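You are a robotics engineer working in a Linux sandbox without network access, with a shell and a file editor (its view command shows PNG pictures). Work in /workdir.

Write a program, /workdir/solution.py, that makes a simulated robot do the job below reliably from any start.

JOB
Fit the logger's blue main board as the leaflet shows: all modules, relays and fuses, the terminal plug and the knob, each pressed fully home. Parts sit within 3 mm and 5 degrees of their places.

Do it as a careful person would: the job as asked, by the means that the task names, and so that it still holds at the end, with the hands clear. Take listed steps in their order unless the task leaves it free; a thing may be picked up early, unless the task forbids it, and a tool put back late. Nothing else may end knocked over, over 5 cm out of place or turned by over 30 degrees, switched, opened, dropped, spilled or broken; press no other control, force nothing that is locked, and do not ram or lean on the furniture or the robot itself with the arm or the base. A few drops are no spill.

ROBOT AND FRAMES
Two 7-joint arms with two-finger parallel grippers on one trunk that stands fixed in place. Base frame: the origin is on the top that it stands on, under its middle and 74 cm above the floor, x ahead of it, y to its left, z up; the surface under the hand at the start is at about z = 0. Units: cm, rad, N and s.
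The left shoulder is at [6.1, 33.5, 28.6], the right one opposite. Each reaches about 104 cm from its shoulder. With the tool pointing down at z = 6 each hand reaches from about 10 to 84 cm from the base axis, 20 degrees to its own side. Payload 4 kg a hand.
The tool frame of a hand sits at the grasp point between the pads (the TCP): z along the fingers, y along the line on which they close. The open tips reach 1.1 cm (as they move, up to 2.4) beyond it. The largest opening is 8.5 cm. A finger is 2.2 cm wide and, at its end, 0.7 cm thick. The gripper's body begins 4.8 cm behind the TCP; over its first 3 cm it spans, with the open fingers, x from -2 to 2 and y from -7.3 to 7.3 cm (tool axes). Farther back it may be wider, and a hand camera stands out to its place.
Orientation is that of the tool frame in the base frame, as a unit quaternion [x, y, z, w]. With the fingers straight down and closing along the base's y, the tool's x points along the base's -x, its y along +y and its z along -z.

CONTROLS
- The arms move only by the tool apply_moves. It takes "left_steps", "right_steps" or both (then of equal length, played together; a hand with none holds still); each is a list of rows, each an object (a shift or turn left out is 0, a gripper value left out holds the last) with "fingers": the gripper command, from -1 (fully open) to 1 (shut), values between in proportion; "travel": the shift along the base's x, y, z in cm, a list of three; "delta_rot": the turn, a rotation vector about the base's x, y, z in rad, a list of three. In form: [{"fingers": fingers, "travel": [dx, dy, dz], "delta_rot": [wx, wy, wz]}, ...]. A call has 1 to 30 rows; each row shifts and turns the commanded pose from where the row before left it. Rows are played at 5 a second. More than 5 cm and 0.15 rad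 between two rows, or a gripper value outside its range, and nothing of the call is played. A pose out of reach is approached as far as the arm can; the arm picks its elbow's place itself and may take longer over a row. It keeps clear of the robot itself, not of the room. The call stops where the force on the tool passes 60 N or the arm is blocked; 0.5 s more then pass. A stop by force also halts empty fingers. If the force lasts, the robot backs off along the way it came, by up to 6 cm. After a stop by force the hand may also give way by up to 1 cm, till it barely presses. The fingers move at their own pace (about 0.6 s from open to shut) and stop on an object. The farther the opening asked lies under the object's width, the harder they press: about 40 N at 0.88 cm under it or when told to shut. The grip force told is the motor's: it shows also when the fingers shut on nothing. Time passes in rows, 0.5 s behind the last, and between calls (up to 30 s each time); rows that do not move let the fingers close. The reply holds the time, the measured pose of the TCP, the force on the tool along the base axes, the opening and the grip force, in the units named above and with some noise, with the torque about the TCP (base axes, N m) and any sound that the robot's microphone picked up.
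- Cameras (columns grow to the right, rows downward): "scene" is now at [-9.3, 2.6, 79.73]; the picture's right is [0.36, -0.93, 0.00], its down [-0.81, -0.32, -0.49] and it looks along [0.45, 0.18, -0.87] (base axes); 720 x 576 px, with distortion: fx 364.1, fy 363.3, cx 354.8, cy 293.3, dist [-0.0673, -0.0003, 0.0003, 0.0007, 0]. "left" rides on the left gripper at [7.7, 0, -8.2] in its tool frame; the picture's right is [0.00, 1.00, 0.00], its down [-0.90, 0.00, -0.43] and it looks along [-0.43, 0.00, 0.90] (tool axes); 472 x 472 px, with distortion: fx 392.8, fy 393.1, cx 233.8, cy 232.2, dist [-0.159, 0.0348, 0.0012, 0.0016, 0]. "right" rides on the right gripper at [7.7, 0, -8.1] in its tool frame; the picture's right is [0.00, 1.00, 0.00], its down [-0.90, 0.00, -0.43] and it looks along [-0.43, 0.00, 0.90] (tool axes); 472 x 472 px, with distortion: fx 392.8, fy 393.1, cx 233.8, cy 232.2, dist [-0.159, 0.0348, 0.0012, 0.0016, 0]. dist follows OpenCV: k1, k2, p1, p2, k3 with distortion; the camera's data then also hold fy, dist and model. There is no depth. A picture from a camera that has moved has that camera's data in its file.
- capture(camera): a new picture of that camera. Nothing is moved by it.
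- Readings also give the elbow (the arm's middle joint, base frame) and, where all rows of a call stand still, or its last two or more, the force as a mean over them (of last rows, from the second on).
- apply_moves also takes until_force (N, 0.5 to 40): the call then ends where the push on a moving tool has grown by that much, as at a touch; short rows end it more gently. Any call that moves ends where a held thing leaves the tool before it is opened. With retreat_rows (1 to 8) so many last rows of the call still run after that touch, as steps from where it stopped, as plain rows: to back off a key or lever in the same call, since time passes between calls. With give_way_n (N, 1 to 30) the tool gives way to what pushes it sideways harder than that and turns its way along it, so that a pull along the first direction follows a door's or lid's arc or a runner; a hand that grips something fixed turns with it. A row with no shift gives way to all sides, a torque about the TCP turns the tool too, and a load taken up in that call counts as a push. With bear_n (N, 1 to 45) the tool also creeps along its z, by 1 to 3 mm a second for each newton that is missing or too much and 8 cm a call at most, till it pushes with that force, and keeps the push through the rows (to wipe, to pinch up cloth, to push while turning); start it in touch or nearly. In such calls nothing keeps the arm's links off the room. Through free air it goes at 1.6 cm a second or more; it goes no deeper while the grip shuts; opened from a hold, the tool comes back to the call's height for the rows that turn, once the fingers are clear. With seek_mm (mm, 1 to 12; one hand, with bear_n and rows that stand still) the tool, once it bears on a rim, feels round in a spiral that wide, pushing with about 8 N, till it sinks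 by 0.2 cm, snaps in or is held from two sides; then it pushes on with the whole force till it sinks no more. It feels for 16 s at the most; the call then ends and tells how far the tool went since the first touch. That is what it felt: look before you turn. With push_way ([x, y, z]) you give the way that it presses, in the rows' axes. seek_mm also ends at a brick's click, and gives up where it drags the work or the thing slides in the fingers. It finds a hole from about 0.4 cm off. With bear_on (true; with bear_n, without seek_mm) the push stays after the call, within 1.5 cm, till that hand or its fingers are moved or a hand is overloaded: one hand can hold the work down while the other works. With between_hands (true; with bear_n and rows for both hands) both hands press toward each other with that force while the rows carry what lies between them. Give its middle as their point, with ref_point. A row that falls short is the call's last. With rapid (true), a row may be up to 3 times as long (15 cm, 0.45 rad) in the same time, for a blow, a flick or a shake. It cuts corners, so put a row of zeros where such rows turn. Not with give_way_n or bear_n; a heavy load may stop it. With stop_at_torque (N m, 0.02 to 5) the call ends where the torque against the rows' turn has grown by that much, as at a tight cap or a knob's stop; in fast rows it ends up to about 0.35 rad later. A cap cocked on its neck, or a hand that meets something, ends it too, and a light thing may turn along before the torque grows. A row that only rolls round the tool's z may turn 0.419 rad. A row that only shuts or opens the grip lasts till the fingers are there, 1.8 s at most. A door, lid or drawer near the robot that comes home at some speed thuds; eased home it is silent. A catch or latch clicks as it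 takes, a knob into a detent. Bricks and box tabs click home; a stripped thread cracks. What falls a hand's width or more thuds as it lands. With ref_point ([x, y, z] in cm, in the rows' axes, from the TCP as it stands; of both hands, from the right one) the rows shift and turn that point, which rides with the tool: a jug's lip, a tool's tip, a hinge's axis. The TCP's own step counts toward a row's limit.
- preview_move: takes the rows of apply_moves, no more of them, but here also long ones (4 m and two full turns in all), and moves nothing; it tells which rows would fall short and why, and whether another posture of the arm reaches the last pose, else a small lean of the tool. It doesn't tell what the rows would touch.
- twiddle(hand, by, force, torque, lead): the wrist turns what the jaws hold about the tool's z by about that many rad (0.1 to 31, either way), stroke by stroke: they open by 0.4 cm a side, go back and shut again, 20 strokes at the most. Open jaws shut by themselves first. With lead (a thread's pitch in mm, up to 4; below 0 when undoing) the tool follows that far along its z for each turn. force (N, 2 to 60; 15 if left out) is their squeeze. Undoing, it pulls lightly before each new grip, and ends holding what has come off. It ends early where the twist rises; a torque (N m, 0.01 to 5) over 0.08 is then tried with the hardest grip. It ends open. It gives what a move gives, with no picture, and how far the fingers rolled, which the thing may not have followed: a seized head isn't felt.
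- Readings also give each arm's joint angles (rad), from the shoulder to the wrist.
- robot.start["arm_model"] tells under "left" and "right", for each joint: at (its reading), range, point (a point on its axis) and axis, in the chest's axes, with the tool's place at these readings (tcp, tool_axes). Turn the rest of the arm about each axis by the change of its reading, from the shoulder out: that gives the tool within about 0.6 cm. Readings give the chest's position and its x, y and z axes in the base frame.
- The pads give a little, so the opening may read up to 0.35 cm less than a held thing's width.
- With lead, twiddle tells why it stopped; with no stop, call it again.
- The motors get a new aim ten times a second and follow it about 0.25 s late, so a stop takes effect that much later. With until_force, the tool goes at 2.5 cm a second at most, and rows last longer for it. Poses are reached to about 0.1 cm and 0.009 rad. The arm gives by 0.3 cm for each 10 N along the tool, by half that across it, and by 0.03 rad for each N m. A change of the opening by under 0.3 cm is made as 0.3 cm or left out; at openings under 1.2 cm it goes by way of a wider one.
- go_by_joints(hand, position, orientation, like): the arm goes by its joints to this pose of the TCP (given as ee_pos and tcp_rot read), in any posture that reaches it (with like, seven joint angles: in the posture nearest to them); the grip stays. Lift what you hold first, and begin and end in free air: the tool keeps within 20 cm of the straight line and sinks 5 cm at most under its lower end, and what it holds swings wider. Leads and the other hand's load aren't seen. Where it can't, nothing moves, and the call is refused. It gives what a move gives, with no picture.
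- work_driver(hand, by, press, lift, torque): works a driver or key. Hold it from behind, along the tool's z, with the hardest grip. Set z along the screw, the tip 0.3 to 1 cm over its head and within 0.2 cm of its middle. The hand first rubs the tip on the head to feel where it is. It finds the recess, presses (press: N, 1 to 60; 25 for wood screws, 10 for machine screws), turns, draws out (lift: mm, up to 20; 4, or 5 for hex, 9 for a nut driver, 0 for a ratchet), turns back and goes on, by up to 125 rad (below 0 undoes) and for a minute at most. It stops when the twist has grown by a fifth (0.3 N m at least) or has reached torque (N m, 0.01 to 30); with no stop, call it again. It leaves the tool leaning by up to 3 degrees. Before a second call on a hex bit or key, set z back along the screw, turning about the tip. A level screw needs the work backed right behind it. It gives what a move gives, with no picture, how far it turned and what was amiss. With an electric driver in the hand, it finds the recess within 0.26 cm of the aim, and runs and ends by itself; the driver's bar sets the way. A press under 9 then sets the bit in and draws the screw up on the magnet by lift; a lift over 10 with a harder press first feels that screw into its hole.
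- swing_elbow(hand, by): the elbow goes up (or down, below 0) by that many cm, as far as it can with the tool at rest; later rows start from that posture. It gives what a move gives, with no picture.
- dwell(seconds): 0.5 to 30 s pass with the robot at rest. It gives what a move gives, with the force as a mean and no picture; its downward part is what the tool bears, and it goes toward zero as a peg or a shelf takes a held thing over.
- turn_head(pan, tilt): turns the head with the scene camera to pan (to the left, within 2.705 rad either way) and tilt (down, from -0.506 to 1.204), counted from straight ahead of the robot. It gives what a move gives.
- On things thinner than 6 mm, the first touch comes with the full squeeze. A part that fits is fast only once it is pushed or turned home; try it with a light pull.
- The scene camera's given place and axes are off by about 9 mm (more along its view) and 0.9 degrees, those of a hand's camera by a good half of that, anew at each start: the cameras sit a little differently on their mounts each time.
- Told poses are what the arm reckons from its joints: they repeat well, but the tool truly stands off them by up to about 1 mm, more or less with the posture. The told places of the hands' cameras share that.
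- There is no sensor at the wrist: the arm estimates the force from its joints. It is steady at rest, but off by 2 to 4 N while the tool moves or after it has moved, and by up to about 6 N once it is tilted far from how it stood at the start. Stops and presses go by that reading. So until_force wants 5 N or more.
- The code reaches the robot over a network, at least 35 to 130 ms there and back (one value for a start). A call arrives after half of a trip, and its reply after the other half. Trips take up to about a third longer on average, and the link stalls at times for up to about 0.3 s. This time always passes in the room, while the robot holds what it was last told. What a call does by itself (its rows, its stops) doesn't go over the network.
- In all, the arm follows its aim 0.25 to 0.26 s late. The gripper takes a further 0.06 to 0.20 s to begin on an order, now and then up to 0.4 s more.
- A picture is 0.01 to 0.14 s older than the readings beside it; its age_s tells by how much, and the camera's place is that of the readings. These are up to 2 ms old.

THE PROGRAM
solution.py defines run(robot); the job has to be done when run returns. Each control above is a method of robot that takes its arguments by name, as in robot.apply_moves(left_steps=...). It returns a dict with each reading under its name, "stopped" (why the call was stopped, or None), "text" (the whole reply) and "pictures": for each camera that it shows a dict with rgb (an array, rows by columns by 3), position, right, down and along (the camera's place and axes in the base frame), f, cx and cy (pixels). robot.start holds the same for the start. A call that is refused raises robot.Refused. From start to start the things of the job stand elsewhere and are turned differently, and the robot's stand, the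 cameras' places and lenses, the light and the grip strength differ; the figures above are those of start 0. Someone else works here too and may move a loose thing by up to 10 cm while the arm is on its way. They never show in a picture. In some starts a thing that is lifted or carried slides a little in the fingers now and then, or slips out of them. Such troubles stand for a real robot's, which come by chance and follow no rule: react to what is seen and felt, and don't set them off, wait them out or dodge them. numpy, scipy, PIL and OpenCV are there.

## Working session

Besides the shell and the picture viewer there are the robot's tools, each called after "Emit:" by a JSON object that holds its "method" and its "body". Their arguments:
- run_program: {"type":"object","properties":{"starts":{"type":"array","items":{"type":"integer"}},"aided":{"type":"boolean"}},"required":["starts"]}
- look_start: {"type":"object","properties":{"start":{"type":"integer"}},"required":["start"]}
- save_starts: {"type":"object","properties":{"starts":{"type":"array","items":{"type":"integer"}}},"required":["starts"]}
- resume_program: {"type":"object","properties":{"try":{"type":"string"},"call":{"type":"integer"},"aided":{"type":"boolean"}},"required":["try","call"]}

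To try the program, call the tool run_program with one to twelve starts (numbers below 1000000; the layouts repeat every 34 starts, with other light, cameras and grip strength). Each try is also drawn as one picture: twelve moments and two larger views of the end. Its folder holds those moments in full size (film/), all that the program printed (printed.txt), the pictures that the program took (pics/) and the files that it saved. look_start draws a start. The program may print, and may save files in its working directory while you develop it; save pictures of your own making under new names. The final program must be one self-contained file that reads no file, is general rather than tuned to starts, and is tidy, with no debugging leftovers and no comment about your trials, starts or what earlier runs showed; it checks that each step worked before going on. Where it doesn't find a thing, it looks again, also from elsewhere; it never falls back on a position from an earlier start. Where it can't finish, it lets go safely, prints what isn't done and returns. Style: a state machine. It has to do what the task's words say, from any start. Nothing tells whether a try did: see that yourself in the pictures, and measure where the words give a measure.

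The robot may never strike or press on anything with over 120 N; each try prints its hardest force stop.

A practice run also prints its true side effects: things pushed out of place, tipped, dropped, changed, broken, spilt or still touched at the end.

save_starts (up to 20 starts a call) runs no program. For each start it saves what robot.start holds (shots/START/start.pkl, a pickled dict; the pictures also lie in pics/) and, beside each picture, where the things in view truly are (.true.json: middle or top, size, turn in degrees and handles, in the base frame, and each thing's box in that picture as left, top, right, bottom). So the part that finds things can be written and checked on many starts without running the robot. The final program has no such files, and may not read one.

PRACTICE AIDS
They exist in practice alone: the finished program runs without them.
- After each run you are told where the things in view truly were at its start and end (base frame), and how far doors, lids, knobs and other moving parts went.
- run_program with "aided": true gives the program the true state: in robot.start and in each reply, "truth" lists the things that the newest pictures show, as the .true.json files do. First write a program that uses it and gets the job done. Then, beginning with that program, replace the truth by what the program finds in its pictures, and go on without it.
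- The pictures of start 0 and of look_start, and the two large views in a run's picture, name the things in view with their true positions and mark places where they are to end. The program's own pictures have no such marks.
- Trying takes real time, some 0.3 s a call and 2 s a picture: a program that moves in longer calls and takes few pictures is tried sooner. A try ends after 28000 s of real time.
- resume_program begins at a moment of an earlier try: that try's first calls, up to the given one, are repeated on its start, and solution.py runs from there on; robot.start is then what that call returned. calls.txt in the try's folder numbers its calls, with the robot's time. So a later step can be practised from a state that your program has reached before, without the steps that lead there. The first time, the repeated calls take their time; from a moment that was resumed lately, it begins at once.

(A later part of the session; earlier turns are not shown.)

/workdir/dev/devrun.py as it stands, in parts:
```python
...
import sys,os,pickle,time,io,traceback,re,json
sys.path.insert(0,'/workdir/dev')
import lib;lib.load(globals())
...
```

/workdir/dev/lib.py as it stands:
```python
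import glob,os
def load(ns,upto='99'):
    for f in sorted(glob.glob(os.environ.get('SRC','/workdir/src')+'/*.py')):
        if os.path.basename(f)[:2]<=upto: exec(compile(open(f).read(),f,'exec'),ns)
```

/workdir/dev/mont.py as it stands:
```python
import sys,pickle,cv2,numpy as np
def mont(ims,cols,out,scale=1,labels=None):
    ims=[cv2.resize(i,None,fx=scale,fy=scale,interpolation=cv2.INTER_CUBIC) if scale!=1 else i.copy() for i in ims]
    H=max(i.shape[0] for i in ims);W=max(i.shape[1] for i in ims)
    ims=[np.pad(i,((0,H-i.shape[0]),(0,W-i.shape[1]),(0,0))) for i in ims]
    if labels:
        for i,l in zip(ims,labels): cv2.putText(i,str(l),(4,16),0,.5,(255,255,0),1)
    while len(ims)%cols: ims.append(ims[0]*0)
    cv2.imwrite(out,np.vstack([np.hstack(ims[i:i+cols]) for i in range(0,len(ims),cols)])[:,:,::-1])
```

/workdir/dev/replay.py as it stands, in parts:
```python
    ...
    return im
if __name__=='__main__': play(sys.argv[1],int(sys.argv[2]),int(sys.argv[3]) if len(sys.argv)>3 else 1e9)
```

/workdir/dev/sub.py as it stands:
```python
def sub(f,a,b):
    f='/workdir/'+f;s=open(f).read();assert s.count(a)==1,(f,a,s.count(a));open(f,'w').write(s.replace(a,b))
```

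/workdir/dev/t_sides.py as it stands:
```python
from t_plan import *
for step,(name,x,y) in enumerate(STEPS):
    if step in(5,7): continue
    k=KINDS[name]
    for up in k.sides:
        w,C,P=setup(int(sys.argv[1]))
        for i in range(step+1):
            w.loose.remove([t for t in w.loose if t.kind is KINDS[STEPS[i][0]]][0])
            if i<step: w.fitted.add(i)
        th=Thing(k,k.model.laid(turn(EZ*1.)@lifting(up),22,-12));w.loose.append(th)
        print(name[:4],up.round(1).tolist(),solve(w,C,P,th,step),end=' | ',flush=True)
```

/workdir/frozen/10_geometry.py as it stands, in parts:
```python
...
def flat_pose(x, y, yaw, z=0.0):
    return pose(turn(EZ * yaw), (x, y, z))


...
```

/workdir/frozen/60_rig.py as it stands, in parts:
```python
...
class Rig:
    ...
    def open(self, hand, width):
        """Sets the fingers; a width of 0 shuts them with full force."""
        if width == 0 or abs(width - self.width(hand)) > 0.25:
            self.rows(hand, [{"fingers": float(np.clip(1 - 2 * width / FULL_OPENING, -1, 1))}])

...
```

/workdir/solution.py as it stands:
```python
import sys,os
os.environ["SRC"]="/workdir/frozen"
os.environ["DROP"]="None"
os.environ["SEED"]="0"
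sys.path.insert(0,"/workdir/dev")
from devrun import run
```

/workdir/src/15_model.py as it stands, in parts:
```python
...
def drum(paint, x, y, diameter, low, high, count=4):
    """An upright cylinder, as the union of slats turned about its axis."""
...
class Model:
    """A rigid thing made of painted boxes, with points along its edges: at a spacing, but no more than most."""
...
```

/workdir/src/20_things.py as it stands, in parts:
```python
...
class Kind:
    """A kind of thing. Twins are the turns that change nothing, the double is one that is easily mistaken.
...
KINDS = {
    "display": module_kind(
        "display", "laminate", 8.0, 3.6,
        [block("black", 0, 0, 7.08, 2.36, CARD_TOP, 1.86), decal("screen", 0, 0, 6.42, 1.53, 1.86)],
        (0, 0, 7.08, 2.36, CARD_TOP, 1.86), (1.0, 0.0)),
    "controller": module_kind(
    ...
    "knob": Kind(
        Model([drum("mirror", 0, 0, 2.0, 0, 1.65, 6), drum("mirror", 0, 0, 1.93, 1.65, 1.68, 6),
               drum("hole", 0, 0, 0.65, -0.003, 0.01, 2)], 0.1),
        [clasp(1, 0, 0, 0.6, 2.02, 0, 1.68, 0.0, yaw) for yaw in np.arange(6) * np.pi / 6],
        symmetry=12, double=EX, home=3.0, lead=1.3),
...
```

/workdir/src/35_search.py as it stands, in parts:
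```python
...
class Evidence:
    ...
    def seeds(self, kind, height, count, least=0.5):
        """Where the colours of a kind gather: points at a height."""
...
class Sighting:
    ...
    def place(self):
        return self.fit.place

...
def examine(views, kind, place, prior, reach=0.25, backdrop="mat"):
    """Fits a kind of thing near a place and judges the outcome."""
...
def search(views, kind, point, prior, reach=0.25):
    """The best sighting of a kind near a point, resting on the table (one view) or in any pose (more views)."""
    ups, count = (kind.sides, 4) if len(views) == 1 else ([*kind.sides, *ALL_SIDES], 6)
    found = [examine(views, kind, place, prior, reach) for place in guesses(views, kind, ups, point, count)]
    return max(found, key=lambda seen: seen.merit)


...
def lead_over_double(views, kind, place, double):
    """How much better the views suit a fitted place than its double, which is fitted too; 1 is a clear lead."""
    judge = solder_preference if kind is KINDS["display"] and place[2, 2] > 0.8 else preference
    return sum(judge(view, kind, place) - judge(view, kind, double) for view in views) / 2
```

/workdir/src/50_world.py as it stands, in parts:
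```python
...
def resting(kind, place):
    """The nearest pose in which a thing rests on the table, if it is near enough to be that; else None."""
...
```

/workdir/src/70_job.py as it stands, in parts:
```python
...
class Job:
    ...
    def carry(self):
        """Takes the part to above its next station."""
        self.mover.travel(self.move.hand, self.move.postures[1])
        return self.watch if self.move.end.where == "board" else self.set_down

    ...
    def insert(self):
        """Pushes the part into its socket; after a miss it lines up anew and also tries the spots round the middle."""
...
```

View /workdir/viz/a.png

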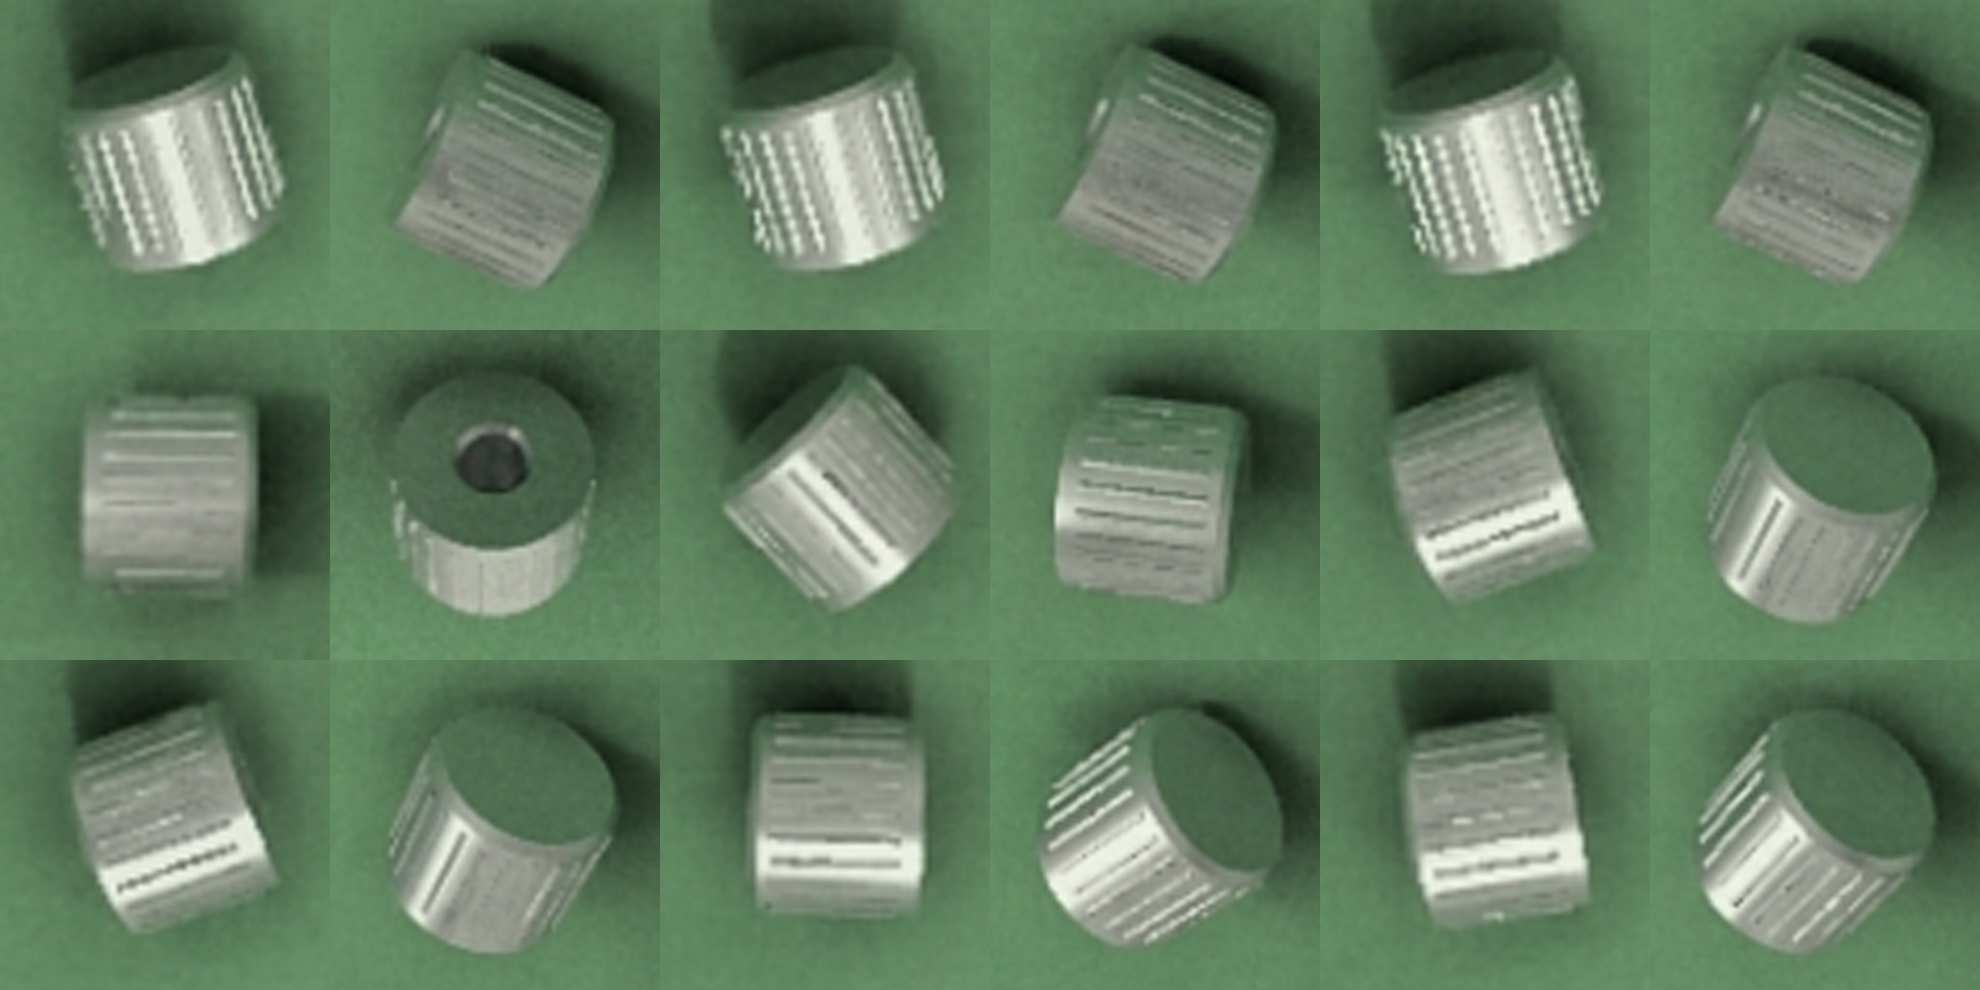

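```bash
cd /workdir; export OMP_NUM_THREADS=1 OPENBLAS_NUM_THREADS=1
cat > dev/t_knob.py <<'E'
import sys;sys.path.insert(0,'/workdir/dev')
from replay import *
import devrun
class U(pickle.Unpickler):
    def find_class(s,m,n): return getattr(devrun,n) if m=='devrun' else super().find_class(m,n)
OUT=U(open('/workdir/dev/knobs.pkl','rb')).load()
np.set_printoptions(precision=2,suppress=True,linewidth=200)
def mk(*pieces): return Kind(Model([*pieces,drum("hole", 0, 0, 0.65, -0.003, 0.01, 2)],0.1),symmetry=12,double=EX)
def test(K,full=False):
    E=[]
    for o in OUT:
        t=time.time();views=o[2];c=np.array(o[4]['centre'])
        if full or o[4]['tilt']>5 and len(o)==5:
            s=search(views,K,c+(.2,-.1,.1),ANYWHERE)
            if len(o)==5: OUT[OUT.index(o) if False else [id(x) for x in OUT].index(id(o))]=o=(*o,s.place)
        if not full: s=examine(views,K,o[5] if len(o)>5 else flat_pose(*c[:2],0),ANYWHERE)
        P=s.place;mid=carry(P,[0,0,.85]);tl=np.degrees(np.arccos(P[2,2]))
        d=examine(views,K,P@K.double,ANYWHERE);lead=lead_over_double(views,K,P,d.place)
        E.append(np.r_[mid[:2]-c[:2],mid[2]-(1 if o[4]['tilt']>5 else .85),tl-o[4]['tilt'],s.fit.support,s.quality,lead,o[4]['tilt']])
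        if full: print(o[0],o[1],E[-1],resting(K,P) is not None,'%.1fs'%(time.time()-t))
    E=np.array(E)
    for sel in (E[:,-1]<5,E[:,-1]>5): print('   rms',np.sqrt((E[sel,:4]**2).mean(0)),'mean',E[sel,2:7].mean(0))
if __name__=='__main__':
    test(KINDS['knob'],True)
    for n,K in dict(now=KINDS['knob'],a=mk(drum("mirror",0,0,2.0,0,1.62,6)),b=mk(drum("mirror",0,0,2.0,0,1.66,6)),c=mk(drum("mirror",0,0,2.0,0,1.6,6),drum("mirror",0,0,1.82,1.6,1.7,6)),
        d=mk(drum("mirror",0,0,1.96,0,1.62,6)),e=mk(drum("mirror",0,0,2.04,0,1.62,6)),f=mk(drum("mirror",0,0,2.0,0,1.62,8))).items():
        print(n);test(K)
E
python3 dev/t_knob.py
```

```text
22_1 760 [ 0.09 -0.16 -0.18  3.69  0.65  0.66  1.59  0.  ] True 5.0s
22_1 809 [ 0.15 -0.01 -0.13 -4.55  0.6   0.69  0.36 90.  ] True 3.3s
22_1 831 [-0.02 -0.09 -0.15 -6.17  0.54  0.71  0.04 90.  ] True 4.3s
22_1 853 [ 0.05 -0.09 -0.08  0.87  0.55  0.7  -0.26 90.  ] True 4.6s
22_1 884 [ 0.05 -0.06 -0.03  0.31  0.62  0.58 -0.25 90.  ] True 4.5s
22_1 965 [ 0.05 -0.1  -0.17  3.58  0.68  0.66  1.59  0.  ] True 4.5s
22_1 1032 [ 0.03 -0.17 -0.11 -3.99  0.61  0.74 -0.15 90.  ] True 4.7s
22_1 1084 [ 0.17 -0.07 -0.13  3.78  0.47  0.6   0.55 90.  ] True 4.7s
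22_1 1108 [ 0.13 -0.09 -0.18  3.3   0.48  0.62  0.5  90.  ] True 4.5s
22_1 1131 [ 0.2  -0.2  -0.23 -3.24  0.65  0.63 -0.69 90.  ] True 4.7s
22_1 1157 [ 0.1  -0.06 -0.2  -0.72  0.62  0.65  0.72 90.  ] True 4.7s
22_31 614 [ 0.03  0.01 -0.    3.72  0.69  0.66  1.61  0.  ] True 3.9s
21_1 914 [ 0.03 -0.08 -0.13  1.4   0.6   0.65  1.59  0.  ] True 3.9s
21_12 762 [ 0.18 -0.09 -0.23  2.19  0.66  0.66  1.59  0.  ] True 4.6s
   rms [0.09 0.1  0.16 3.07] mean [-0.14  2.92  0.66  0.66  1.6 ]
   rms [0.12 0.11 0.15 3.52] mean [-0.14 -1.16  0.57  0.66  0.09]
now
   rms [0.09 0.1  0.16 3.09] mean [-0.14  2.94  0.65  0.66  1.6 ]
   rms [0.13 0.09 0.19 3.02] mean [-0.17 -1.    0.57  0.65  0.1 ]
a
   rms [0.08 0.09 0.13 2.67] mean [-0.11  2.16  0.59  0.66  1.75]
   rms [0.14 0.1  0.15 3.15] mean [-0.14  0.87  0.57  0.65  0.03]
b
   rms [0.09 0.09 0.16 3.11] mean [-0.14  2.67  0.57  0.66  1.74]
   rms [0.13 0.09 0.16 3.42] mean [-0.14  0.02  0.55  0.65  0.07]
c
   rms [0.08 0.08 0.12 0.68] mean [-0.11  0.62  0.62  0.66  1.27]
   rms [0.13 0.08 0.17 4.16] mean [-0.15 -1.09  0.55  0.65  0.06]
d
   rms [0.09 0.09 0.13 3.05] mean [-0.1   2.72  0.55  0.67  1.75]
   rms [0.13 0.11 0.22 4.32] mean [-0.18 -0.58  0.58  0.65  0.07]
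e
   rms [0.08 0.08 0.11 2.53] mean [-0.1   1.71  0.6   0.64  1.73]
   rms [0.12 0.1  0.16 2.18] mean [-0.14 -0.26  0.62  0.65  0.07]
f
   rms [0.09 0.08 0.13 2.42] mean [-0.11  1.89  0.57  0.66  1.74]
   rms [0.13 0.1  0.23 4.3 ] mean [-0.2  -1.86  0.6   0.64  0.11]
```

```bash
cd /workdir; export OMP_NUM_THREADS=1 OPENBLAS_NUM_THREADS=1
python3 - <<'E'
import sys;sys.path.insert(0,'dev')
from sub import sub
sub('src/20_things.py','''drum("mirror", 0, 0, 2.0, 0, 1.65, 6), drum("mirror", 0, 0, 1.93, 1.65, 1.68, 6),''','''drum("mirror", 0, 0, 2.02, 0, 1.6, 6), drum("mirror", 0, 0, 1.82, 1.6, 1.7, 6),''')
sub('src/20_things.py','''0.6, 2.02, 0, 1.68, 0.0, yaw)''','''0.6, 2.02, 0, 1.65, 0.0, yaw)''')
E
cat > /tmp/t5.py <<'E'
import sys;sys.path.insert(0,'/workdir/dev')
from t_knob import *
K=KINDS['knob'];print(K.sides)
test(K)
for o in OUT:
    c=np.array(o[4]['centre'])
    for v in o[2]:
        t=time.time()
        pts=[p for p in v.seeds(K,.8,3)];p=min(pts,key=lambda p:np.linalg.norm(p-c),default=None)
        if p is None: print(o[0],o[1],'no seed');continue
        s=search([v],K,p,ON_TABLE)
        print(o[0],o[1],o[4]['tilt'],(p-c)[:2],carry(s.place,[0,0,.85])-c,'tilt %.0f sup %.2f q %.2f score %.2f  %.1fs'%(np.degrees(np.arccos(s.place[2,2].clip(-1,1))),s.fit.support,s.quality,s.score,time.time()-t))
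E
python3 /tmp/t5.py
```

```text
[array([-0.,  0.,  1.]), array([-0., -0., -1.]), array([-0.87,  0.5 , -0.  ])]
   rms [0.08 0.07 0.11 0.63] mean [-0.1   0.6   0.6   0.65  1.31]
   rms [0.1  0.07 0.14 1.2 ] mean [-0.13 -0.46  0.61  0.65  0.19]
22_1 760 0 [0.24 0.  ] [ 0.05 -0.1  -0.05] tilt 0 sup 0.75 q 0.77 score 0.76  0.3s
22_1 760 0 [-0.3  -0.72] [ 0.12 -0.01 -0.05] tilt 0 sup 0.64 q 0.51 score 0.57  0.3s
22_1 809 90 [-0.17 -0.13] [ 0.15 -0.03 -0.  ] tilt 90 sup 0.74 q 0.71 score 0.72  0.2s
22_1 809 90 [ 0.42 -0.5 ] [-0.04  0.07 -0.  ] tilt 90 sup 0.47 q 0.62 score 0.55  0.3s
22_1 831 90 [-0.18 -0.14] [ 0.14 -0.04 -0.  ] tilt 90 sup 0.73 q 0.71 score 0.72  0.2s
22_1 831 90 [ 0.36 -0.39] [ 0.02  0.19 -0.  ] tilt 90 sup 0.49 q 0.64 score 0.57  0.2s
22_1 853 90 [-0.22 -0.1 ] [ 0.1   0.02 -0.  ] tilt 90 sup 0.64 q 0.70 score 0.67  0.2s
22_1 853 90 [ 0.37 -0.47] [ 0.09 -0.13 -0.  ] tilt 90 sup 0.48 q 0.68 score 0.58  0.2s
22_1 884 90 [-0.02 -0.  ] [ 0.03  0.14 -0.  ] tilt 90 sup 0.73 q 0.81 score 0.77  0.2s
22_1 884 90 [ 2.26 -0.09] [-0.13 -0.06 -0.  ] tilt 90 sup 0.46 q 0.35 score 0.40  0.2s
22_1 965 0 [0.06 0.05] [ 0.08 -0.13 -0.05] tilt 0 sup 0.69 q 0.77 score 0.73  0.3s
22_1 965 0 [-0.31 -0.65] [ 0.12  0.05 -0.05] tilt 0 sup 0.62 q 0.50 score 0.56  0.3s
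22_1 1032 90 [-0.1  -0.17] [ 0.22 -0.18 -0.  ] tilt 90 sup 0.62 q 0.72 score 0.67  0.3s
22_1 1032 90 [ 0.3  -0.64] [-0.02  0.03 -0.  ] tilt 90 sup 0.50 q 0.61 score 0.55  0.4s
22_1 1084 90 [-0.07  0.  ] [ 0.21  0.1  -0.  ] tilt 90 sup 0.47 q 0.67 score 0.57  0.4s
22_1 1084 90 [ 0.48 -0.96] [ 0.12  0.13 -0.  ] tilt 90 sup 0.49 q 0.45 score 0.47  0.4s
22_1 1108 90 [-0.06 -0.01] [ 0.02 -0.18 -0.  ] tilt 90 sup 0.52 q 0.73 score 0.62  0.3s
22_1 1108 90 [ 0.42 -0.95] [ 0.03  0.06 -0.  ] tilt 90 sup 0.58 q 0.49 score 0.53  0.3s
22_1 1131 90 [-0.05 -0.11] [ 0.04 -0.08 -0.  ] tilt 90 sup 0.55 q 0.79 score 0.67  0.3s
22_1 1131 90 [ 0.19 -0.83] [ 0.1   0.04 -0.  ] tilt 90 sup 0.53 q 0.47 score 0.50  0.4s
22_1 1157 90 [-0.09 -0.08] [ 0.19 -0.06 -0.  ] tilt 90 sup 0.71 q 0.77 score 0.74  0.3s
22_1 1157 90 [ 0.29 -0.96] [ 0.05  0.04 -0.  ] tilt 90 sup 0.52 q 0.48 score 0.50  0.4s
22_31 614 0 [-0.01 -0.18] [ 0.    0.01 -0.05] tilt 0 sup 0.79 q 0.80 score 0.80  0.4s
22_31 614 0 [-0.77  0.44] [ 0.   -0.01 -0.05] tilt 0 sup 0.57 q 0.50 score 0.54  0.4s
21_1 914 0 [ 0.25 -0.19] [ 0.04 -0.1  -0.05] tilt 0 sup 0.60 q 0.75 score 0.67  0.2s
21_1 914 0 [-0.59 -0.42] [ 0.11 -0.03 -0.05] tilt 0 sup 0.67 q 0.53 score 0.60  0.3s
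21_12 762 0 [ 0.08 -0.25] [ 0.15 -0.08 -0.05] tilt 0 sup 0.58 q 0.77 score 0.68  0.2s
21_12 762 0 [ 0.83 -0.08] [-0.02 -0.1  -0.05] tilt 0 sup 0.53 q 0.50 score 0.51  0.4s
```

```bash
cd /workdir/dev; export OMP_NUM_THREADS=1 OPENBLAS_NUM_THREADS=1; (time python3 t_sides.py 1) 2>&1 | tail -8 | fold -w 200; cat mk_stereo.py; cat use_dev.sh; cat hooks.py
```

```text
disp [0.0, 0.0, -1.0] T4.1[71>0 f0.1] L0>0b:1.7 | disp [0.0, 0.0, 1.0] L0>0b:3.2 | cont [-0.0, -0.0, -1.0] Tr6.2[79>0 f0.2] L0>0b:1.9 | cont [0.0, 0.0, 1.0] L0>0b:3.3 | cont [0.0, -0.8, -0.6] Tr6.5[41
>0 f0.0] L0>0b:2.0 | driv [0.0, 0.0, 1.0] L0>0b:2.0 | driv [0.0, 0.0, -1.0] Tr4.9[72>0 f0.8] L0>0b:1.9 | driv [0.0, -0.9, -0.4] Tr3.6[24>0 f-0.0] L0>0b:2.2 | driv [-0.6, -0.0, -0.8] Tr3.6[53>0 f0.0] L
0>0b:2.3 | driv [-0.0, 0.9, -0.4] Tr3.6[13>0 f0.0] L0>0b:1.6 (5s) | driv [-1.0, -0.0, -0.2] L40l>60hb:8.3 (15s) | driv [1.0, 0.0, -0.2] L5h>5ht_:5.3 R50h>50lb:7.0 (11s) | shun [0.0, 0.0, -1.0] Tr4.1[7
0>0 f0.0] L0>0b:2.5 | shun [0.0, -0.8, -0.6] Tr3.0[40>0 f0.1] L0>0b:2.4 | shun [-0.0, 0.8, -0.6] Tr3.4[39>0 f0.4] L0>0b:2.4 | shun [0.0, 0.0, 1.0] L0>0b:2.4 | shun [0.6, 0.1, 0.8] L43l>10lb:8.6 (12s) 
| shun [-0.9, -0.0, -0.5] Tr2.8[61>0 f0.0] L0>0b:2.5 (5s) | shun [0.8, -0.0, 0.5] L3l>55ht:7.5 L0>0b:1.6 | shun [1.0, 0.0, -0.2] Tr2.8[21>0 f0.0] L0>0b:2.3 (42s) | rela [0.0, -1.0, 0.0] L0>0t_:2.7 R50
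h>40lb:5.7 (7s) | rela [-0.0, 1.0, -0.0] R45l>45hb:6.6 | rela [-1.0, 0.0, -0.0] L30l>60hb:6.3 | rela [1.0, 0.0, 0.0] L25l>65ht:6.8 L5l>5lb:1.7 | rela [-0.0, 0.0, -1.0] T2.2[99>90 f0.0] L0>0t_:2.8 L45l
>45hb:5.5 (5s) | rela [0.0, 0.0, 1.0] L5l>5lb:1.8 | red  [0.0, 1.0, 0.0] L3l>3lt_:3.8 L58h>30lb:7.5 (16s) | red  [-0.0, -0.0, -1.0] T0.4[109>88 f0.1] R43h>45lb:6.3 | red  [-1.0, -0.0, 0.0] R23l>65hb:6
.8 | plug [-0.0, -1.0, 0.0] T2.4[1>0 f0.9] L0>0b:1.9 (22s) | plug [-0.0, 1.0, -0.0] R40l>50ht:4.6 L0>0b:1.3 | plug [-0.0, 0.0, -1.0] T1.5[109>90 f0.0] L0>0t_:2.9 L45l>45hb:5.8 (7s) | plug [1.0, 0.0, 0
.0] L25l>65ht:6.8 L0>0b:1.4 | plug [-1.0, 0.0, 0.0] R30l>60hb:6.9 | plug [0.0, 0.0, 1.0] L0>0b:1.5 | knob [-0.0, 0.0, 1.0] L0>0b:1.8 | knob [-0.0, -0.0, -1.0] T2.0[109>90 f0.0] L35l>55hb:5.9 (6s) | kn
ob [-0.9, 0.5, -0.0] L0>0t_:3.0 R45l>45hb:5.5 (11s) | 
real	3m38.932s
user	3m36.163s
sys	0m0.210s
"""mk_stereo.py RUN..: collects the two-view cases of logged runs into dev/stereo_RUN.pkl"""
import sys,os;os.environ['SRC']='/workdir/frozen';sys.path.insert(0,'/workdir/dev')
from replay import *
import devrun
CASES=[];PREV=[None]
after(None,'fit_held',lambda r,p,m,tool,place:PREV.__setitem__(0,(place,r)))
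def grab(r,pics,*a):
    j=J[0];h=j.mover.hold;tool=j.rig.tool(h.hand)
    T=[t for t in rec().truth if NAMES.get(t['name'])==nm(j.kind)]
    c=carry(r.place,j.kind.model.middle)
    t=min(T,key=lambda t:np.linalg.norm(t['centre']-c)) if T else None
    B=[t for t in rec().truth if NAMES.get(t['name'])=='board']
    ps=[]
    for p in pics:
        p=copy.copy(p);p.rgb=p.rgb.astype(np.float16);p.smooth=p.smooth.astype(np.float16);p.__dict__.pop('file',None);ps.append(p)
    CASES.append(dict(run=run,n=rec().n,kind=nm(j.kind),pics=ps,tool=tool,prev=PREV[0][0],mono=PREV[0][1].place,seen=h.model,truth=t,board=j.move.end.place@inverse(j.move.end.socket),tboard=B[0] if B else None,old=r.place))
after(None,'fit_watched',grab)
for run in sys.argv[1:]:
    log=readlog(run);cks=checkpoints(folder(run));CASES.clear();so=sys.stdout
    for a,b in zip(cks,cks[1:]):
        if a[1] in('line_up','insert'):
            job,name=job_at(run,a[0],a[1],b[0],log);sys.stdout=open(os.devnull,'w')
            job.rig.robot.truth=next(o['truth'] for n,k,o in log[a[0]::-1] if isinstance(o,dict) and o.get('truth'))
            try: getattr(job,name)()
            except (Setback,Diverged): pass
            sys.stdout=so
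    pickle.dump(CASES,open('/workdir/dev/stereo_%s.pkl'%run,'wb'));print(run,len(CASES))
# use_dev.sh ["DROP dict"] [seed]
rm -rf /workdir/frozen; cp -r /workdir/src /workdir/frozen
printf 'import sys,os\nos.environ["SRC"]="/workdir/frozen"\nos.environ["DROP"]="%s"\nos.environ["SEED"]="%s"\nsys.path.insert(0,"/workdir/dev")\nfrom devrun import run\n' "${1:-None}" "${2:-0}" > /workdir/solution.py
EXTRA_STATES=['line_up','approach','overlook','watch']
def sg(s): return 'g%.1f q%.2f s%.2f n%d sc%.2f'%(s.gain,s.quality,s.fit.support,s.fit.count,s.score)
after(World,'place_board',lambda r,w,p:print('   board',r and (pp(r.place),sg(r),tru(BOARD_KIND,r.place))))
LL=[None]
def leaf(r,w,*a):
    if w.leaflet is not LL[0]: print('   leaflet',w.leaflet is not None and pp(w.leaflet));LL[0]=w.leaflet
after(World,'place_leaflet',leaf)
after(World,'note_changes',lambda r,w,p:w.changes and print('   changes',np.array(w.changes).round(1).tolist(),'pic',rec().pics))
after(None,'calibrate',lambda r,p,f,b,pr:print('   calib sup %.2f'%f[-1].support,difference(r[0],np.eye(4))*(1,1,1,57,57,57),pp(r[1])))
_obs=World.observe
def observe(w,p,busy=None):
    old=list(w.loose);t=time.time();_obs(w,p,busy)
    for x in w.loose:
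        if x not in old: print('   + %s %s%s pic %d'%(nm(x.kind),pp(x.place),tru(x.kind,x.place),rec().pics))
    for x in old:
        if x not in w.loose: print('   - %s %s%s pic %d'%(nm(x.kind),pp(x.place),tru(x.kind,x.place),rec().pics))
World.observe=observe
after(World,'measure',lambda r,w,part,p:print('   measure %s %s %s lead %.2f%s pic %d'%(nm(part.kind),pp(r[0].place),sg(r[0]),r[1],tru(part.kind,r[0].place),rec().pics)))
after(World,'settle',lambda r,w,part,*a:print('   settle',part.where,pp(part.place),tru(part.kind,part.place)))
after(World,'confirm',lambda r,w,part,p:print('   confirm',r,pp(part.place),tru(part.kind,part.place),'pic',rec().pics))
after(World,'sight_board',lambda r,w,p:print('   sight_board',None if r is None else difference(inverse(w.board)@r,np.eye(4))*(1,1,1,57,57,57),'sup %.2f n %d'%(LAST[0].support,LAST[0].count)))
after(World,'height_over_seat',lambda r,w,step,p,*a:print('   height',step,r if r is None else '%.2f'%r,' | '.join('%.2f '%(x.place-w.seat(step))[2,3]+sg(x) for x in EXM[-3:]),'pic',rec().pics))
EXM=[]
after(None,'examine',lambda r,*a,**k:EXM.__setitem__(slice(None),EXM[-2:]+[r]))
LAST=[None]
after(None,'fit_pose',lambda r,*a,**k:LAST.__setitem__(0,r))
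def tl(T): return '%d%s'%(np.degrees(np.arccos(np.clip(-T[2,2],-1,1)))+.5,'' if abs(T[2,0])<.05 else 'h' if T[2,0]>0 else 'l')
after(Planner,'plan',lambda m,pl,st,*a:print('   plan',m and '%s w%.2f %s>%s %s %s cost %.1f'%(m.hand,m.width,tl(st.place@m.grip),tl(m.end.place@m.grip),m.end.where,pp(m.end.place),m.cost)))
after(Planner,'tumble',lambda m,pl,st:print('   tumble',m and '%s w%.2f rough %d %s>%s %s fall %.1f lands %.0f'%(m.hand,m.width,m.rough,tl(st.place@m.grip),tl(m.end.place@m.grip),pp(m.end.place),pl.kind.model.solid.moved(m.end.place).bottom(),np.degrees(np.arccos(pl.kind.landing(m.end.place[None,2,:3])[0,2])))))
def rows_log(r,rig,hand,rows,**k):
    j=J[0];s=''
    if j.mover.hold and j.move and j.mover.held_place()[2,3]-j.move.end.place[2,3]<2.2 and np.linalg.norm((j.mover.held_place()-j.move.end.place)[:2,3])<1:
        e=j.move.end.place;print('     #%d rel'%rec().n,difference(inverse(e)@j.mover.held_place(),np.eye(4))*(1,1,1,57,57,57),'F',rig.reply[hand+'_contact_force'],'w',rig.width(hand),'%.0fN'%k['until_force'] if k else '')
    elif len(rows)==1 and rows[0].get('fingers')==1: print('     #%d shut w %.2f F %s'%(rec().n,rig.width(hand),rig.reply[hand+'_contact_force']))
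after(Rig,'rows',rows_log)

def tin(tool,place,model):
    c=carry(place,model.middle);T=[t for t in rec().truth if NAMES.get(t['name'])==nm(J[0].kind)]
    if not T: return ''
    t=min(T,key=lambda t:np.linalg.norm(t['centre']-c));return 'TRUE d%s y%.0f/%.0f t%.0f/%.0f'%(c-t['centre'],t['yaw'],np.degrees(heading(place[:3,0])),t['tilt'],np.degrees(np.arccos(np.clip(place[2,2],-1,1))))
def dd(r,tool,place,model): return difference(inverse(tool)@r.place,inverse(tool)@place,carry(inverse(tool)@place,model.middle))*(1,1,1,57,57,57)
after(None,'fit_held',lambda r,p,m,tool,place:print('   held',dd(r,tool,place,m),'sup %.2f n %d pic %d'%(r.support,r.count,rec().pics),tin(tool,r.place,m)))
after(None,'fit_gripped',lambda r,p,m,tool,place:print('   gripped',dd(r[0],tool,place,m),'sup %.2f n %d marks %d pic %d'%(r[0].support,r[0].count,len(r[1].points),rec().pics),tin(tool,r[0].place,m)))

DROP=eval(os.environ.get('DROP','None'))
DR=np.random.default_rng(int(os.environ.get('SEED','0')));DROPPED={}
_carry=Job.carry
def carry_and_drop(job):
    """practice only: lets the part fall on the way, to exercise the recovery"""
    if DROP and DROPPED.get(job.step,0)<DROP.get('each',1) and job.step in DROP.get('steps',range(10)) and (job.move.end.where=='board' or not DROP.get('board')):
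        DROPPED[job.step]=DROPPED.get(job.step,0)+1;m=job.mover;h=job.move.hand
        way=m.route(h,job.move.postures[1])
        if way:
            qs=np.vstack([between(a,b,.05) for a,b in zip([job.rig.posture(h)]+way,way)])
            P=job.rig.chains[h].forward(qs)[2]@m.hold.offset
            ok=np.arange(1,len(qs))
            if DROP.get('board'): ok=[k for k in ok if np.all(np.abs(carry(inverse(job.world.board),P[k,:3,3])[:2])<(12.5,8))] or ok[-1:]
            m.travel(h,qs[DR.choice(ok)]);print('  ** DROP at',pp(m.held_place()));job.rig.open(h,job.rig.width(h)+1.2)
            job.rig.call('dwell',seconds=1.5);raise Dropped('dropped for practice')
    return _carry(job)
Job.carry=carry_and_drop

after(None,'fit_watched',lambda r,p,m,o,tool,place:print('   watched',dd(r,tool,place,m),'sup %.2f n %d pic %d'%(r.support,r.count,rec().pics),tin(tool,r.place,m)))
```

```bash
cd /workdir; sh dev/use_dev.sh; cat dev/show.sh; cat dev/check.py
```

```text
#!/bin/sh
grep -v '^   [+-] \|^\[find\|^\[next\|^\[carry\|^\[pick\|^   height\|FORCE$\|^\[recover' runs/$1/log.txt | sed 's/ t [0-9]* real.*//' | cut -c1-${2:-150}
"""check.py RUN: setbacks and the last lines of each start of a run"""
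import sys,glob,re
for d in sorted(glob.glob('/workdir/runs/%03d_*'%int(sys.argv[1]))):
    L=open(d+'/log.txt').read().split('\n');print(d)
    for l in L:
        if 'SETBACK' in l or 'Error' in l or 'fitted' in l[:12] or l.startswith('All') or 'could not' in l: print('  ',l.strip()[:150])
    print('   rims',sum('rim'==l.strip() for l in L),'presses',sum(l.startswith('[press') for l in L),'set_downs',sum(l.startswith('[set_down') for l in L),[l[:70] for l in L if l.startswith('SUMM')])
```

Emit:
{"method": "run_program", "body": {"starts": [1,5], "aided": true}}

```text
start 1: the program ran to its end; ended at 1392 s after 727 calls; force stops 0; side effects: none; picture: runs/023_start1/film.png
truly, at the start (base frame, cm): blue main board middle [25.8, 3.4, 2.1], turned 93.0 degrees; display module middle [23.1, 33.9, 0.9], turned 8.0 degrees; controller module middle [11.8, 20.0, 0.9], turned -168.0 degrees; red driver module middle [33.1, -30.9, 1.4], turned -114.0 degrees; purple shunt module middle [27.2, -39.2, 1.0], turned 161.0 degrees; orange relay middle [23.5, -13.1, 1.1], turned 67.0 degrees; orange relay middle [22.0, -31.3, 1.1], turned 56.0 degrees; red blade fuse middle [48.8, 31.3, 0.2], turned 105.0 degrees; blue blade fuse middle [17.1, 27.5, 0.2], turned -79.0 degrees; green terminal plug middle [16.5, -24.6, 0.8], turned -82.0 degrees; silver knob middle [22.4, -19.4, 0.9], turned -155.0 degrees; logger leaflet middle [50.4, -16.9, 13.3], turned -89.0 degrees; fuse stand middle [27.5, 26.5, 0.6], turned -90.0 degrees
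truly, at the end (base frame, cm): blue main board middle [25.8, 3.4, 2.1], turned 93.0 degrees; display module middle [22.3, -3.0, 3.0], turned 93.0 degrees; controller module middle [27.5, -3.1, 2.9], turned 93.0 degrees; red driver module middle [21.9, 4.5, 3.4], turned 93.0 degrees; purple shunt module middle [27.1, 4.2, 3.1], turned 93.0 degrees; orange relay middle [25.6, 10.6, 4.0], turned 93.0 degrees; orange relay middle [21.2, 10.4, 4.0], turned 93.0 degrees; red blade fuse middle [31.6, -4.9, 3.2], turned 92.0 degrees; blue blade fuse middle [31.4, -0.9, 3.2], turned 93.0 degrees; green terminal plug middle [31.0, 4.5, 3.2], turned 93.0 degrees; silver knob middle [29.7, 11.2, 3.9], turned -44.0 degrees
All parts are fitted.SUMMARY calls 727 pics 725 t 1392 real 754 (robot 559) fitted 10 setbacks 0:carry:t of the fingers x1; 8:inspect:an't be made out x1;

start 5: the program ran to its end; ended at 2003 s after 1015 calls; force stops 0; side effects: none; picture: runs/023_start5/film.png
truly, at the start (base frame, cm): blue main board middle [18.1, -0.3, 2.1], turned -112.0 degrees; display module middle [27.6, 20.0, 0.9], turned 48.0 degrees; controller module middle [36.8, 34.6, 0.9], turned 151.0 degrees; red driver module middle [18.8, -38.7, 1.4], turned -84.0 degrees; purple shunt module middle [11.8, -18.0, 1.0], turned -3.0 degrees; orange relay middle [30.0, -22.0, 1.1], turned -169.0 degrees; orange relay middle [3.8, -23.6, 1.1], turned 87.0 degrees; red blade fuse middle [15.5, 23.1, 0.2], turned 143.0 degrees; blue blade fuse middle [7.0, 18.3, 0.2], turned 121.0 degrees; green terminal plug middle [20.2, -26.7, 0.8], turned 162.0 degrees; silver knob middle [33.1, -9.5, 0.9], turned -144.0 degrees; logger leaflet middle [50.6, -4.8,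 13.3], turned -79.0 degrees; fuse stand middle [22.5, 31.5, 0.6], turned -90.0 degrees
truly, at the end (base frame, cm): blue main board middle [18.1, -0.3, 2.1], turned -112.0 degrees; display module middle [23.9, 4.1, 3.0], turned -112.0 degrees; controller module middle [19.2, 6.3, 2.9], turned -112.0 degrees; red driver module middle [21.1, -3.0, 3.4], turned -112.0 degrees; purple shunt module middle [16.5, -0.5, 3.0], turned -112.0 degrees; orange relay middle [15.2, -6.9, 4.0], turned -112.0 degrees; orange relay middle [19.3, -8.5, 4.0], turned -111.0 degrees; red blade fuse middle [16.2, 9.7, 3.2], turned -112.0 degrees; blue blade fuse middle [14.7, 5.9, 3.2], turned -113.0 degrees; green terminal plug middle [12.9, 0.9, 3.2], turned -112.0 degrees; silver knob middle [11.2, -5.7, 3.9], turned 158.0 degrees
All parts are fitted.SUMMARY calls 1015 pics 1013 t 2003 real 988 (robot 760) fitted 10 setbacks 7:approach:oute for the arm x2; 7:inspect:ger where it was x1; 7:find:ure than planned x2; 7:inspect:an't be made out x3;
```

```bash
cd /workdir; python3 dev/check.py 23; cat dev/around.sh dev/span.sh; grep -n "SETBACK" runs/023_start5/log.txt | head; awk '/next_step/{n++} n==8' runs/023_start5/log.txt | sed 's/ t [0-9]* real.*//' | cut -c1-170 | head -150
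```

```text
/workdir/runs/023_start1
   !! SETBACK in carry step 0 #113: it has slipped out of the fingers
   !! SETBACK in inspect step 8 #611: it can't be made out
   All parts are fitted.
   rims 0 presses 0 set_downs 3 []
/workdir/runs/023_start5
   !! SETBACK in approach step 7 #486: no route for the arm
   !! SETBACK in approach step 7 #502: no route for the arm
   !! SETBACK in inspect step 7 #565: it is no longer where it was
   !! SETBACK in find step 7 #585: the arm took another posture than planned
   !! SETBACK in inspect step 7 #603: it can't be made out
   !! SETBACK in find step 7 #624: the arm took another posture than planned
   !! SETBACK in inspect step 7 #645: it can't be made out
   !! SETBACK in inspect step 7 #724: it can't be made out
   All parts are fitted.
   rims 0 presses 0 set_downs 3 []
#!/bin/sh
# around.sh RUN "pattern" before after
sh dev/show.sh $1 ${5:-135} | grep -v '^\[overlook\|^   leaflet' | grep -B${3:-6} -A${4:-0} "SETBACK in $2"
#!/bin/sh
# span.sh RUN FROM TO: the log between two call numbers
sh dev/show.sh $1 ${4:-135} | grep -v '^\[\|leaflet' | awk -v a=$2 -v b=$3 '{if (match($0,/(#|pic )[0-9]+/)) {s=substr($0,RSTART,RLENGTH); gsub(/[^0-9]/,"",s); cur=s+0}; if (cur>=a && cur<=b) print}' | sed 's/  */ /g'
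316:  !! SETBACK in approach step 7 #486: no route for the arm
326:  !! SETBACK in approach step 7 #502: no route for the arm
367:  !! SETBACK in inspect step 7 #565: it is no longer where it was
371:  !! SETBACK in find step 7 #585: the arm took another posture than planned
377:  !! SETBACK in inspect step 7 #603: it can't be made out
381:  !! SETBACK in find step 7 #624: the arm took another posture than planned
389:  !! SETBACK in inspect step 7 #645: it can't be made out
397:  !! SETBACK in inspect step 7 #724: it can't be made out
[next_step] step 6 #471 pic 471
[overlook] step 7 #471 pic 471
[find] step 7 #475 pic 475
[inspect] step 7 #475 pic 475
   measure blue fuse (6.18 17.89 0.12 y121.0 t87.5) g14.1 q0.91 s0.90 n271 sc0.90 lead inf TRUE d[-0.01  0.08 -0.04] y121 t88 pic 484
   settle table (6.18 17.89 0.17 y120.9 t88.4)  TRUE d[-0.    0.07 -0.01] y121 t88
[plan] step 7 #484 pic 484
   plan right w1.80 58h>30l board (14.76 6.04 2.11 y-111.8 t0.0) cost 9.2
[approach] step 7 #485 pic 485
  !! SETBACK in approach step 7 #486: no route for the arm
[recover] step 7 #486 pic 485
[overlook] step 7 #487 pic 485
[find] step 7 #491 pic 491
[inspect] step 7 #491 pic 491
   measure blue fuse (6.18 17.89 0.14 y121.0 t87.6) g14.3 q0.92 s0.88 n246 sc0.90 lead inf TRUE d[-0.01  0.07 -0.02] y121 t88 pic 500
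   settle table (6.18 17.89 0.17 y120.7 t88.4)  TRUE d[-0.    0.07 -0.  ] y121 t88
[plan] step 7 #500 pic 500
   plan right w1.80 58h>30l board (14.76 6.04 2.11 y-111.8 t0.0) cost 9.1
[approach] step 7 #501 pic 501
  !! SETBACK in approach step 7 #502: no route for the arm
[recover] step 7 #502 pic 501
[overlook] step 7 #503 pic 501
[find] step 7 #507 pic 507
[inspect] step 7 #507 pic 507
   measure blue fuse (6.16 17.92 0.12 y120.3 t87.4) g14.2 q0.92 s0.93 n284 sc0.92 lead inf TRUE d[-0.02  0.1  -0.03] y121 t88 pic 516
   settle table (6.17 17.92 0.17 y120.0 t88.4)  TRUE d[-0.01  0.09 -0.01] y121 t88
[plan] step 7 #516 pic 516
   tumble right w1.91 rough 1 10l>10l (21.05 21.00 0.19 y90.0 t88.4) fall 0.0 lands 88
[approach] step 7 #517 pic 517
   confirm True (6.24 17.86 0.18 y121.0 t88.4)  TRUE d[0.06 0.05 0.  ] y121 t88 pic 523
[pick] step 7 #526 pic 523
     #527 shut w 1.32 F [2.5, -0.6, 3.4]
   gripped [-0.01  0.03 -0.    0.03  0.   -0.03] sup 0.15 n 10 marks 30 pic 528 TRUE d[ 0.31 -0.01 -0.19] y122/121 t75/88
[carry] step 7 #529 pic 528
[set_down] step 7 #530 pic 528
   held [-0.  0. -0. -0.  0.  0.] sup 0.13 n 4 pic 531 TRUE d[ 0.27 -0.14 -0.17] y91/90 t75/88
     #532 rel [-0.01  1.76  0.01 -0.03 -0.06 -0.09] F [2.1, -0.8, -0.1] w 1.32 8N
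     #533 rel [-0.03  0.24 -0.03 -0.03 -0.06 -0.09] F [3.0, -0.6, 0.0] w 1.32 8N
     #534 apply_moves STOP stopped in row 11 (right hand): FORCE
     #534 rel [ 0.02 -0.03 -0.01 -0.03 -0.06 -0.09] F [2.9, -0.3, 1.3] w 1.32 5N
[inspect] step 7 #536 pic 531
   measure blue fuse (20.78 21.27 0.13 y90.8 t86.7) g14.4 q0.96 s0.93 n287 sc0.95 lead inf TRUE d[ 0.03  0.08 -0.02] y91 t88 pic 544
   settle table (20.78 21.26 0.18 y90.6 t88.4)  TRUE d[0.03 0.07 0.  ] y91 t88
[plan] step 7 #544 pic 544
   plan right w1.80 2>2 table (23.33 20.33 0.19 y135.0 t88.4) cost 3.8
[approach] step 7 #545 pic 545
   confirm True (20.79 21.24 0.15 y90.5 t88.4)  TRUE d[ 0.04  0.05 -0.02] y91 t88 pic 549
[pick] step 7 #552 pic 549
     #553 shut w 1.84 F [1.9, -0.4, -1.6]
   gripped [-0.07 -0.08 -0.02 -0.51 -0.01  0.57] sup 0.78 n 87 marks 104 pic 554 TRUE d[-0.03  0.06 -0.2 ] y90/90 t88/88
[carry] step 7 #555 pic 554
[set_down] step 7 #556 pic 554
   held [ 0.02  0.    0.02  0.02  0.01 -0.03] sup 0.82 n 85 pic 557 TRUE d[-0.05  0.04 -0.17] y135/134 t88/88
     #558 rel [ 0.03  1.72  0.15 -0.16 -0.01 -0.15] F [0.6, 0.3, 1.3] w 1.84 8N
     #559 rel [-0.02  0.29  0.07 -0.16 -0.01 -0.15] F [1.8, -0.4, 0.6] w 1.84 8N
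     #560 apply_moves STOP stopped in row 12 (right hand): FORCE
     #560 rel [-0.   -0.06  0.08 -0.16 -0.01 -0.15] F [1.8, -0.5, 1.1] w 1.84 5N
[inspect] step 7 #562 pic 557
   + knob (23.80 21.91 1.00 y44.9 t90.0) TRUE d[-8.7  30.81  0.1 ] y-144 t0 pic 565
   - blue fuse (23.33 20.33 0.19 y135.0 t88.4) TRUE d[-0.1   0.    0.01] y135 t88 pic 565
  !! SETBACK in inspect step 7 #565: it is no longer where it was
[recover] step 7 #565 pic 565
[overlook] step 7 #565 pic 565
[find] step 7 #569 pic 569
  !! SETBACK in find step 7 #585: the arm took another posture than planned
[recover] step 7 #585 pic 584
[overlook] step 7 #585 pic 584
[find] step 7 #589 pic 589
[inspect] step 7 #596 pic 596
   measure blue fuse (25.66 19.25 -15.72 y10.5 t94.1) g-2.4 q-0.99 s0.05 n4 sc-0.74 lead inf TRUE d[  1.04  -2.55 -15.99] y135 t88 pic 603
  !! SETBACK in inspect step 7 #603: it can't be made out
[recover] step 7 #603 pic 603
[overlook] step 7 #604 pic 603
[find] step 7 #610 pic 610
  !! SETBACK in find step 7 #624: the arm took another posture than planned
[recover] step 7 #624 pic 622
[overlook] step 7 #624 pic 622
[find] step 7 #630 pic 630
[inspect] step 7 #639 pic 639
   sight_board [-0.   -0.05 -0.03 -0.15 -0.24  0.13] sup 0.64 n 794
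   sight_board [-0.   -0.01 -0.03 -0.11 -0.07  0.11] sup 0.57 n 473
   measure blue fuse (9.49 -3.50 0.41 y95.9 t117.9) g2.4 q-0.20 s0.27 n57 sc0.03 lead inf TRUE d[-13.77 -24.46  -0.23] y135 t88 pic 645
  !! SETBACK in inspect step 7 #645: it can't be made out
[recover] step 7 #645 pic 645
[overlook] step 7 #646 pic 645
[find] step 7 #650 pic 650
[inspect] step 7 #719 pic 719
   sight_board [-0.01 -0.04 -0.01  0.02  0.06  0.04] sup 0.60 n 452
   sight_board None sup 0.09 n 54
   measure blue fuse (12.97 -7.02 -3.15 y-176.9 t35.9) g-1.0 q-0.61 s0.05 n12 sc-0.36 lead inf TRUE d[-11.68 -27.96  -2.58] y135 t88 pic 724
  !! SETBACK in inspect step 7 #724: it can't be made out
[recover] step 7 #724 pic 724
[overlook] step 7 #725 pic 724
[find] step 7 #729 pic 729
   + blue fuse (23.40 20.40 0.19 y135.1 t88.4) TRUE d[-0.03  0.07  0.01] y135 t88 pic 810
   - knob (23.93 22.02 1.00 y36.2 t90.0) TRUE d[-8.67 30.84  0.1 ] y-144 t0 pic 810
[inspect] step 7 #810 pic 810
   measure blue fuse (23.45 20.43 0.06 y135.4 t87.5) g16.8 q0.97 s0.85 n292 sc0.91 lead inf TRUE d[ 0.01  0.11 -0.09] y135 t88 pic 816
   settle table (23.44 20.44 0.17 y135.0 t88.4)  TRUE d[0.02 0.11 0.  ] y135 t88
[plan] step 7 #816 pic 816
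   plan left w1.80 58h>30l board (14.76 6.04 2.11 y-111.8 t0.0) cost 7.1
[approach] step 7 #817 pic 817
   confirm True (23.47 20.43 0.17 y135.3 t88.4)  TRUE d[0.04 0.1  0.  ] y135 t88 pic 823
[pick] step 7 #826 pic 823
     #827 shut w 1.92 F [2.4, 0.5, 1.5]
   gripped [ 0.05  0.14  0.07 -0.63 -0.    0.66] sup 0.67 n 81 marks 118 pic 828 TRUE d[-0.04  0.06 -0.09] y132/134 t88/88
[carry] step 7 #829 pic 828
[watch] step 7 #833 pic 828
[line_up] step 7 #836 pic 828
   held [ 0.11 -0.17  0.06  0.05  1.32 -0.04] sup 0.97 n 99 pic 837 TRUE d[-0.07  0.05 -0.09] y-113/-112 t3/1
   sight_board [ 0.02 -0.06 -0.05 -0.6  -0.14 -0.01] sup 0.69 n 481
   sight_board [-0.01  0.05  0.01 -0.19  0.06  0.16] sup 0.69 n 883
   watched [ 0.02 -0.01 -0.03 -0.12 -0.91  0.04] sup 0.92 n 209 pic 838 TRUE d[-0.04  0.05 -0.07] y-113/-112 t3/1
     #839 rel [ 0.1  -0.04  1.35  0.08 -0.31 -0.2 ] F [-0.4, 0.8, 1.3] w 1.92 10N
   held [ 0.01  0.    0.01  0.05  0.   -0.07] sup 0.92 n 94 pic 840 TRUE d[-0.02  0.06 -0.1 ] y-113/-112 t3/1
   sight_board [ 0.03 -0.09 -0.08 -0.49 -0.33  0.27] sup 0.52 n 348
   sight_board [-0.01  0.05  0.02 -0.13  0.04  0.07] sup 0.71 n 553
   watched [-0.08 -0.    0.1  -0.11 -0.38  0.05] sup 0.94 n 221 pic 841 TRUE d[-0.14  0.1  -0.15] y-113/-112 t3/1
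     #842 rel [ 0.01 -0.    0.87  0.06  0.05  0.02] F [0.1, 1.0, 0.8] w 1.92 7N
[insert] step 7 #842 pic 841
     #843 apply_moves STOP stopped in row 19 (left hand): FORCE
     #843 heard snap
     #843 rel [ 0.02 -0.03 -0.02 -0.66  0.02 -0.01] F [0.6, 0.2, 3.6] w 1.88 20N
[verify] step 7 #845 pic 841
   sight_board [ 0.   -0.06 -0.04 -0.47 -0.18  0.15] sup 0.66 n 551
   height 7 -0.03 -0.03 g1.6 q0.21 s0.93 n112 sc0.46 | -0.03 g1.6 q0.21 s0.92 n111 sc0.46 | 0.32 g-0.6 q-0.09 s0.30 n41 sc0.10 pic 852
```

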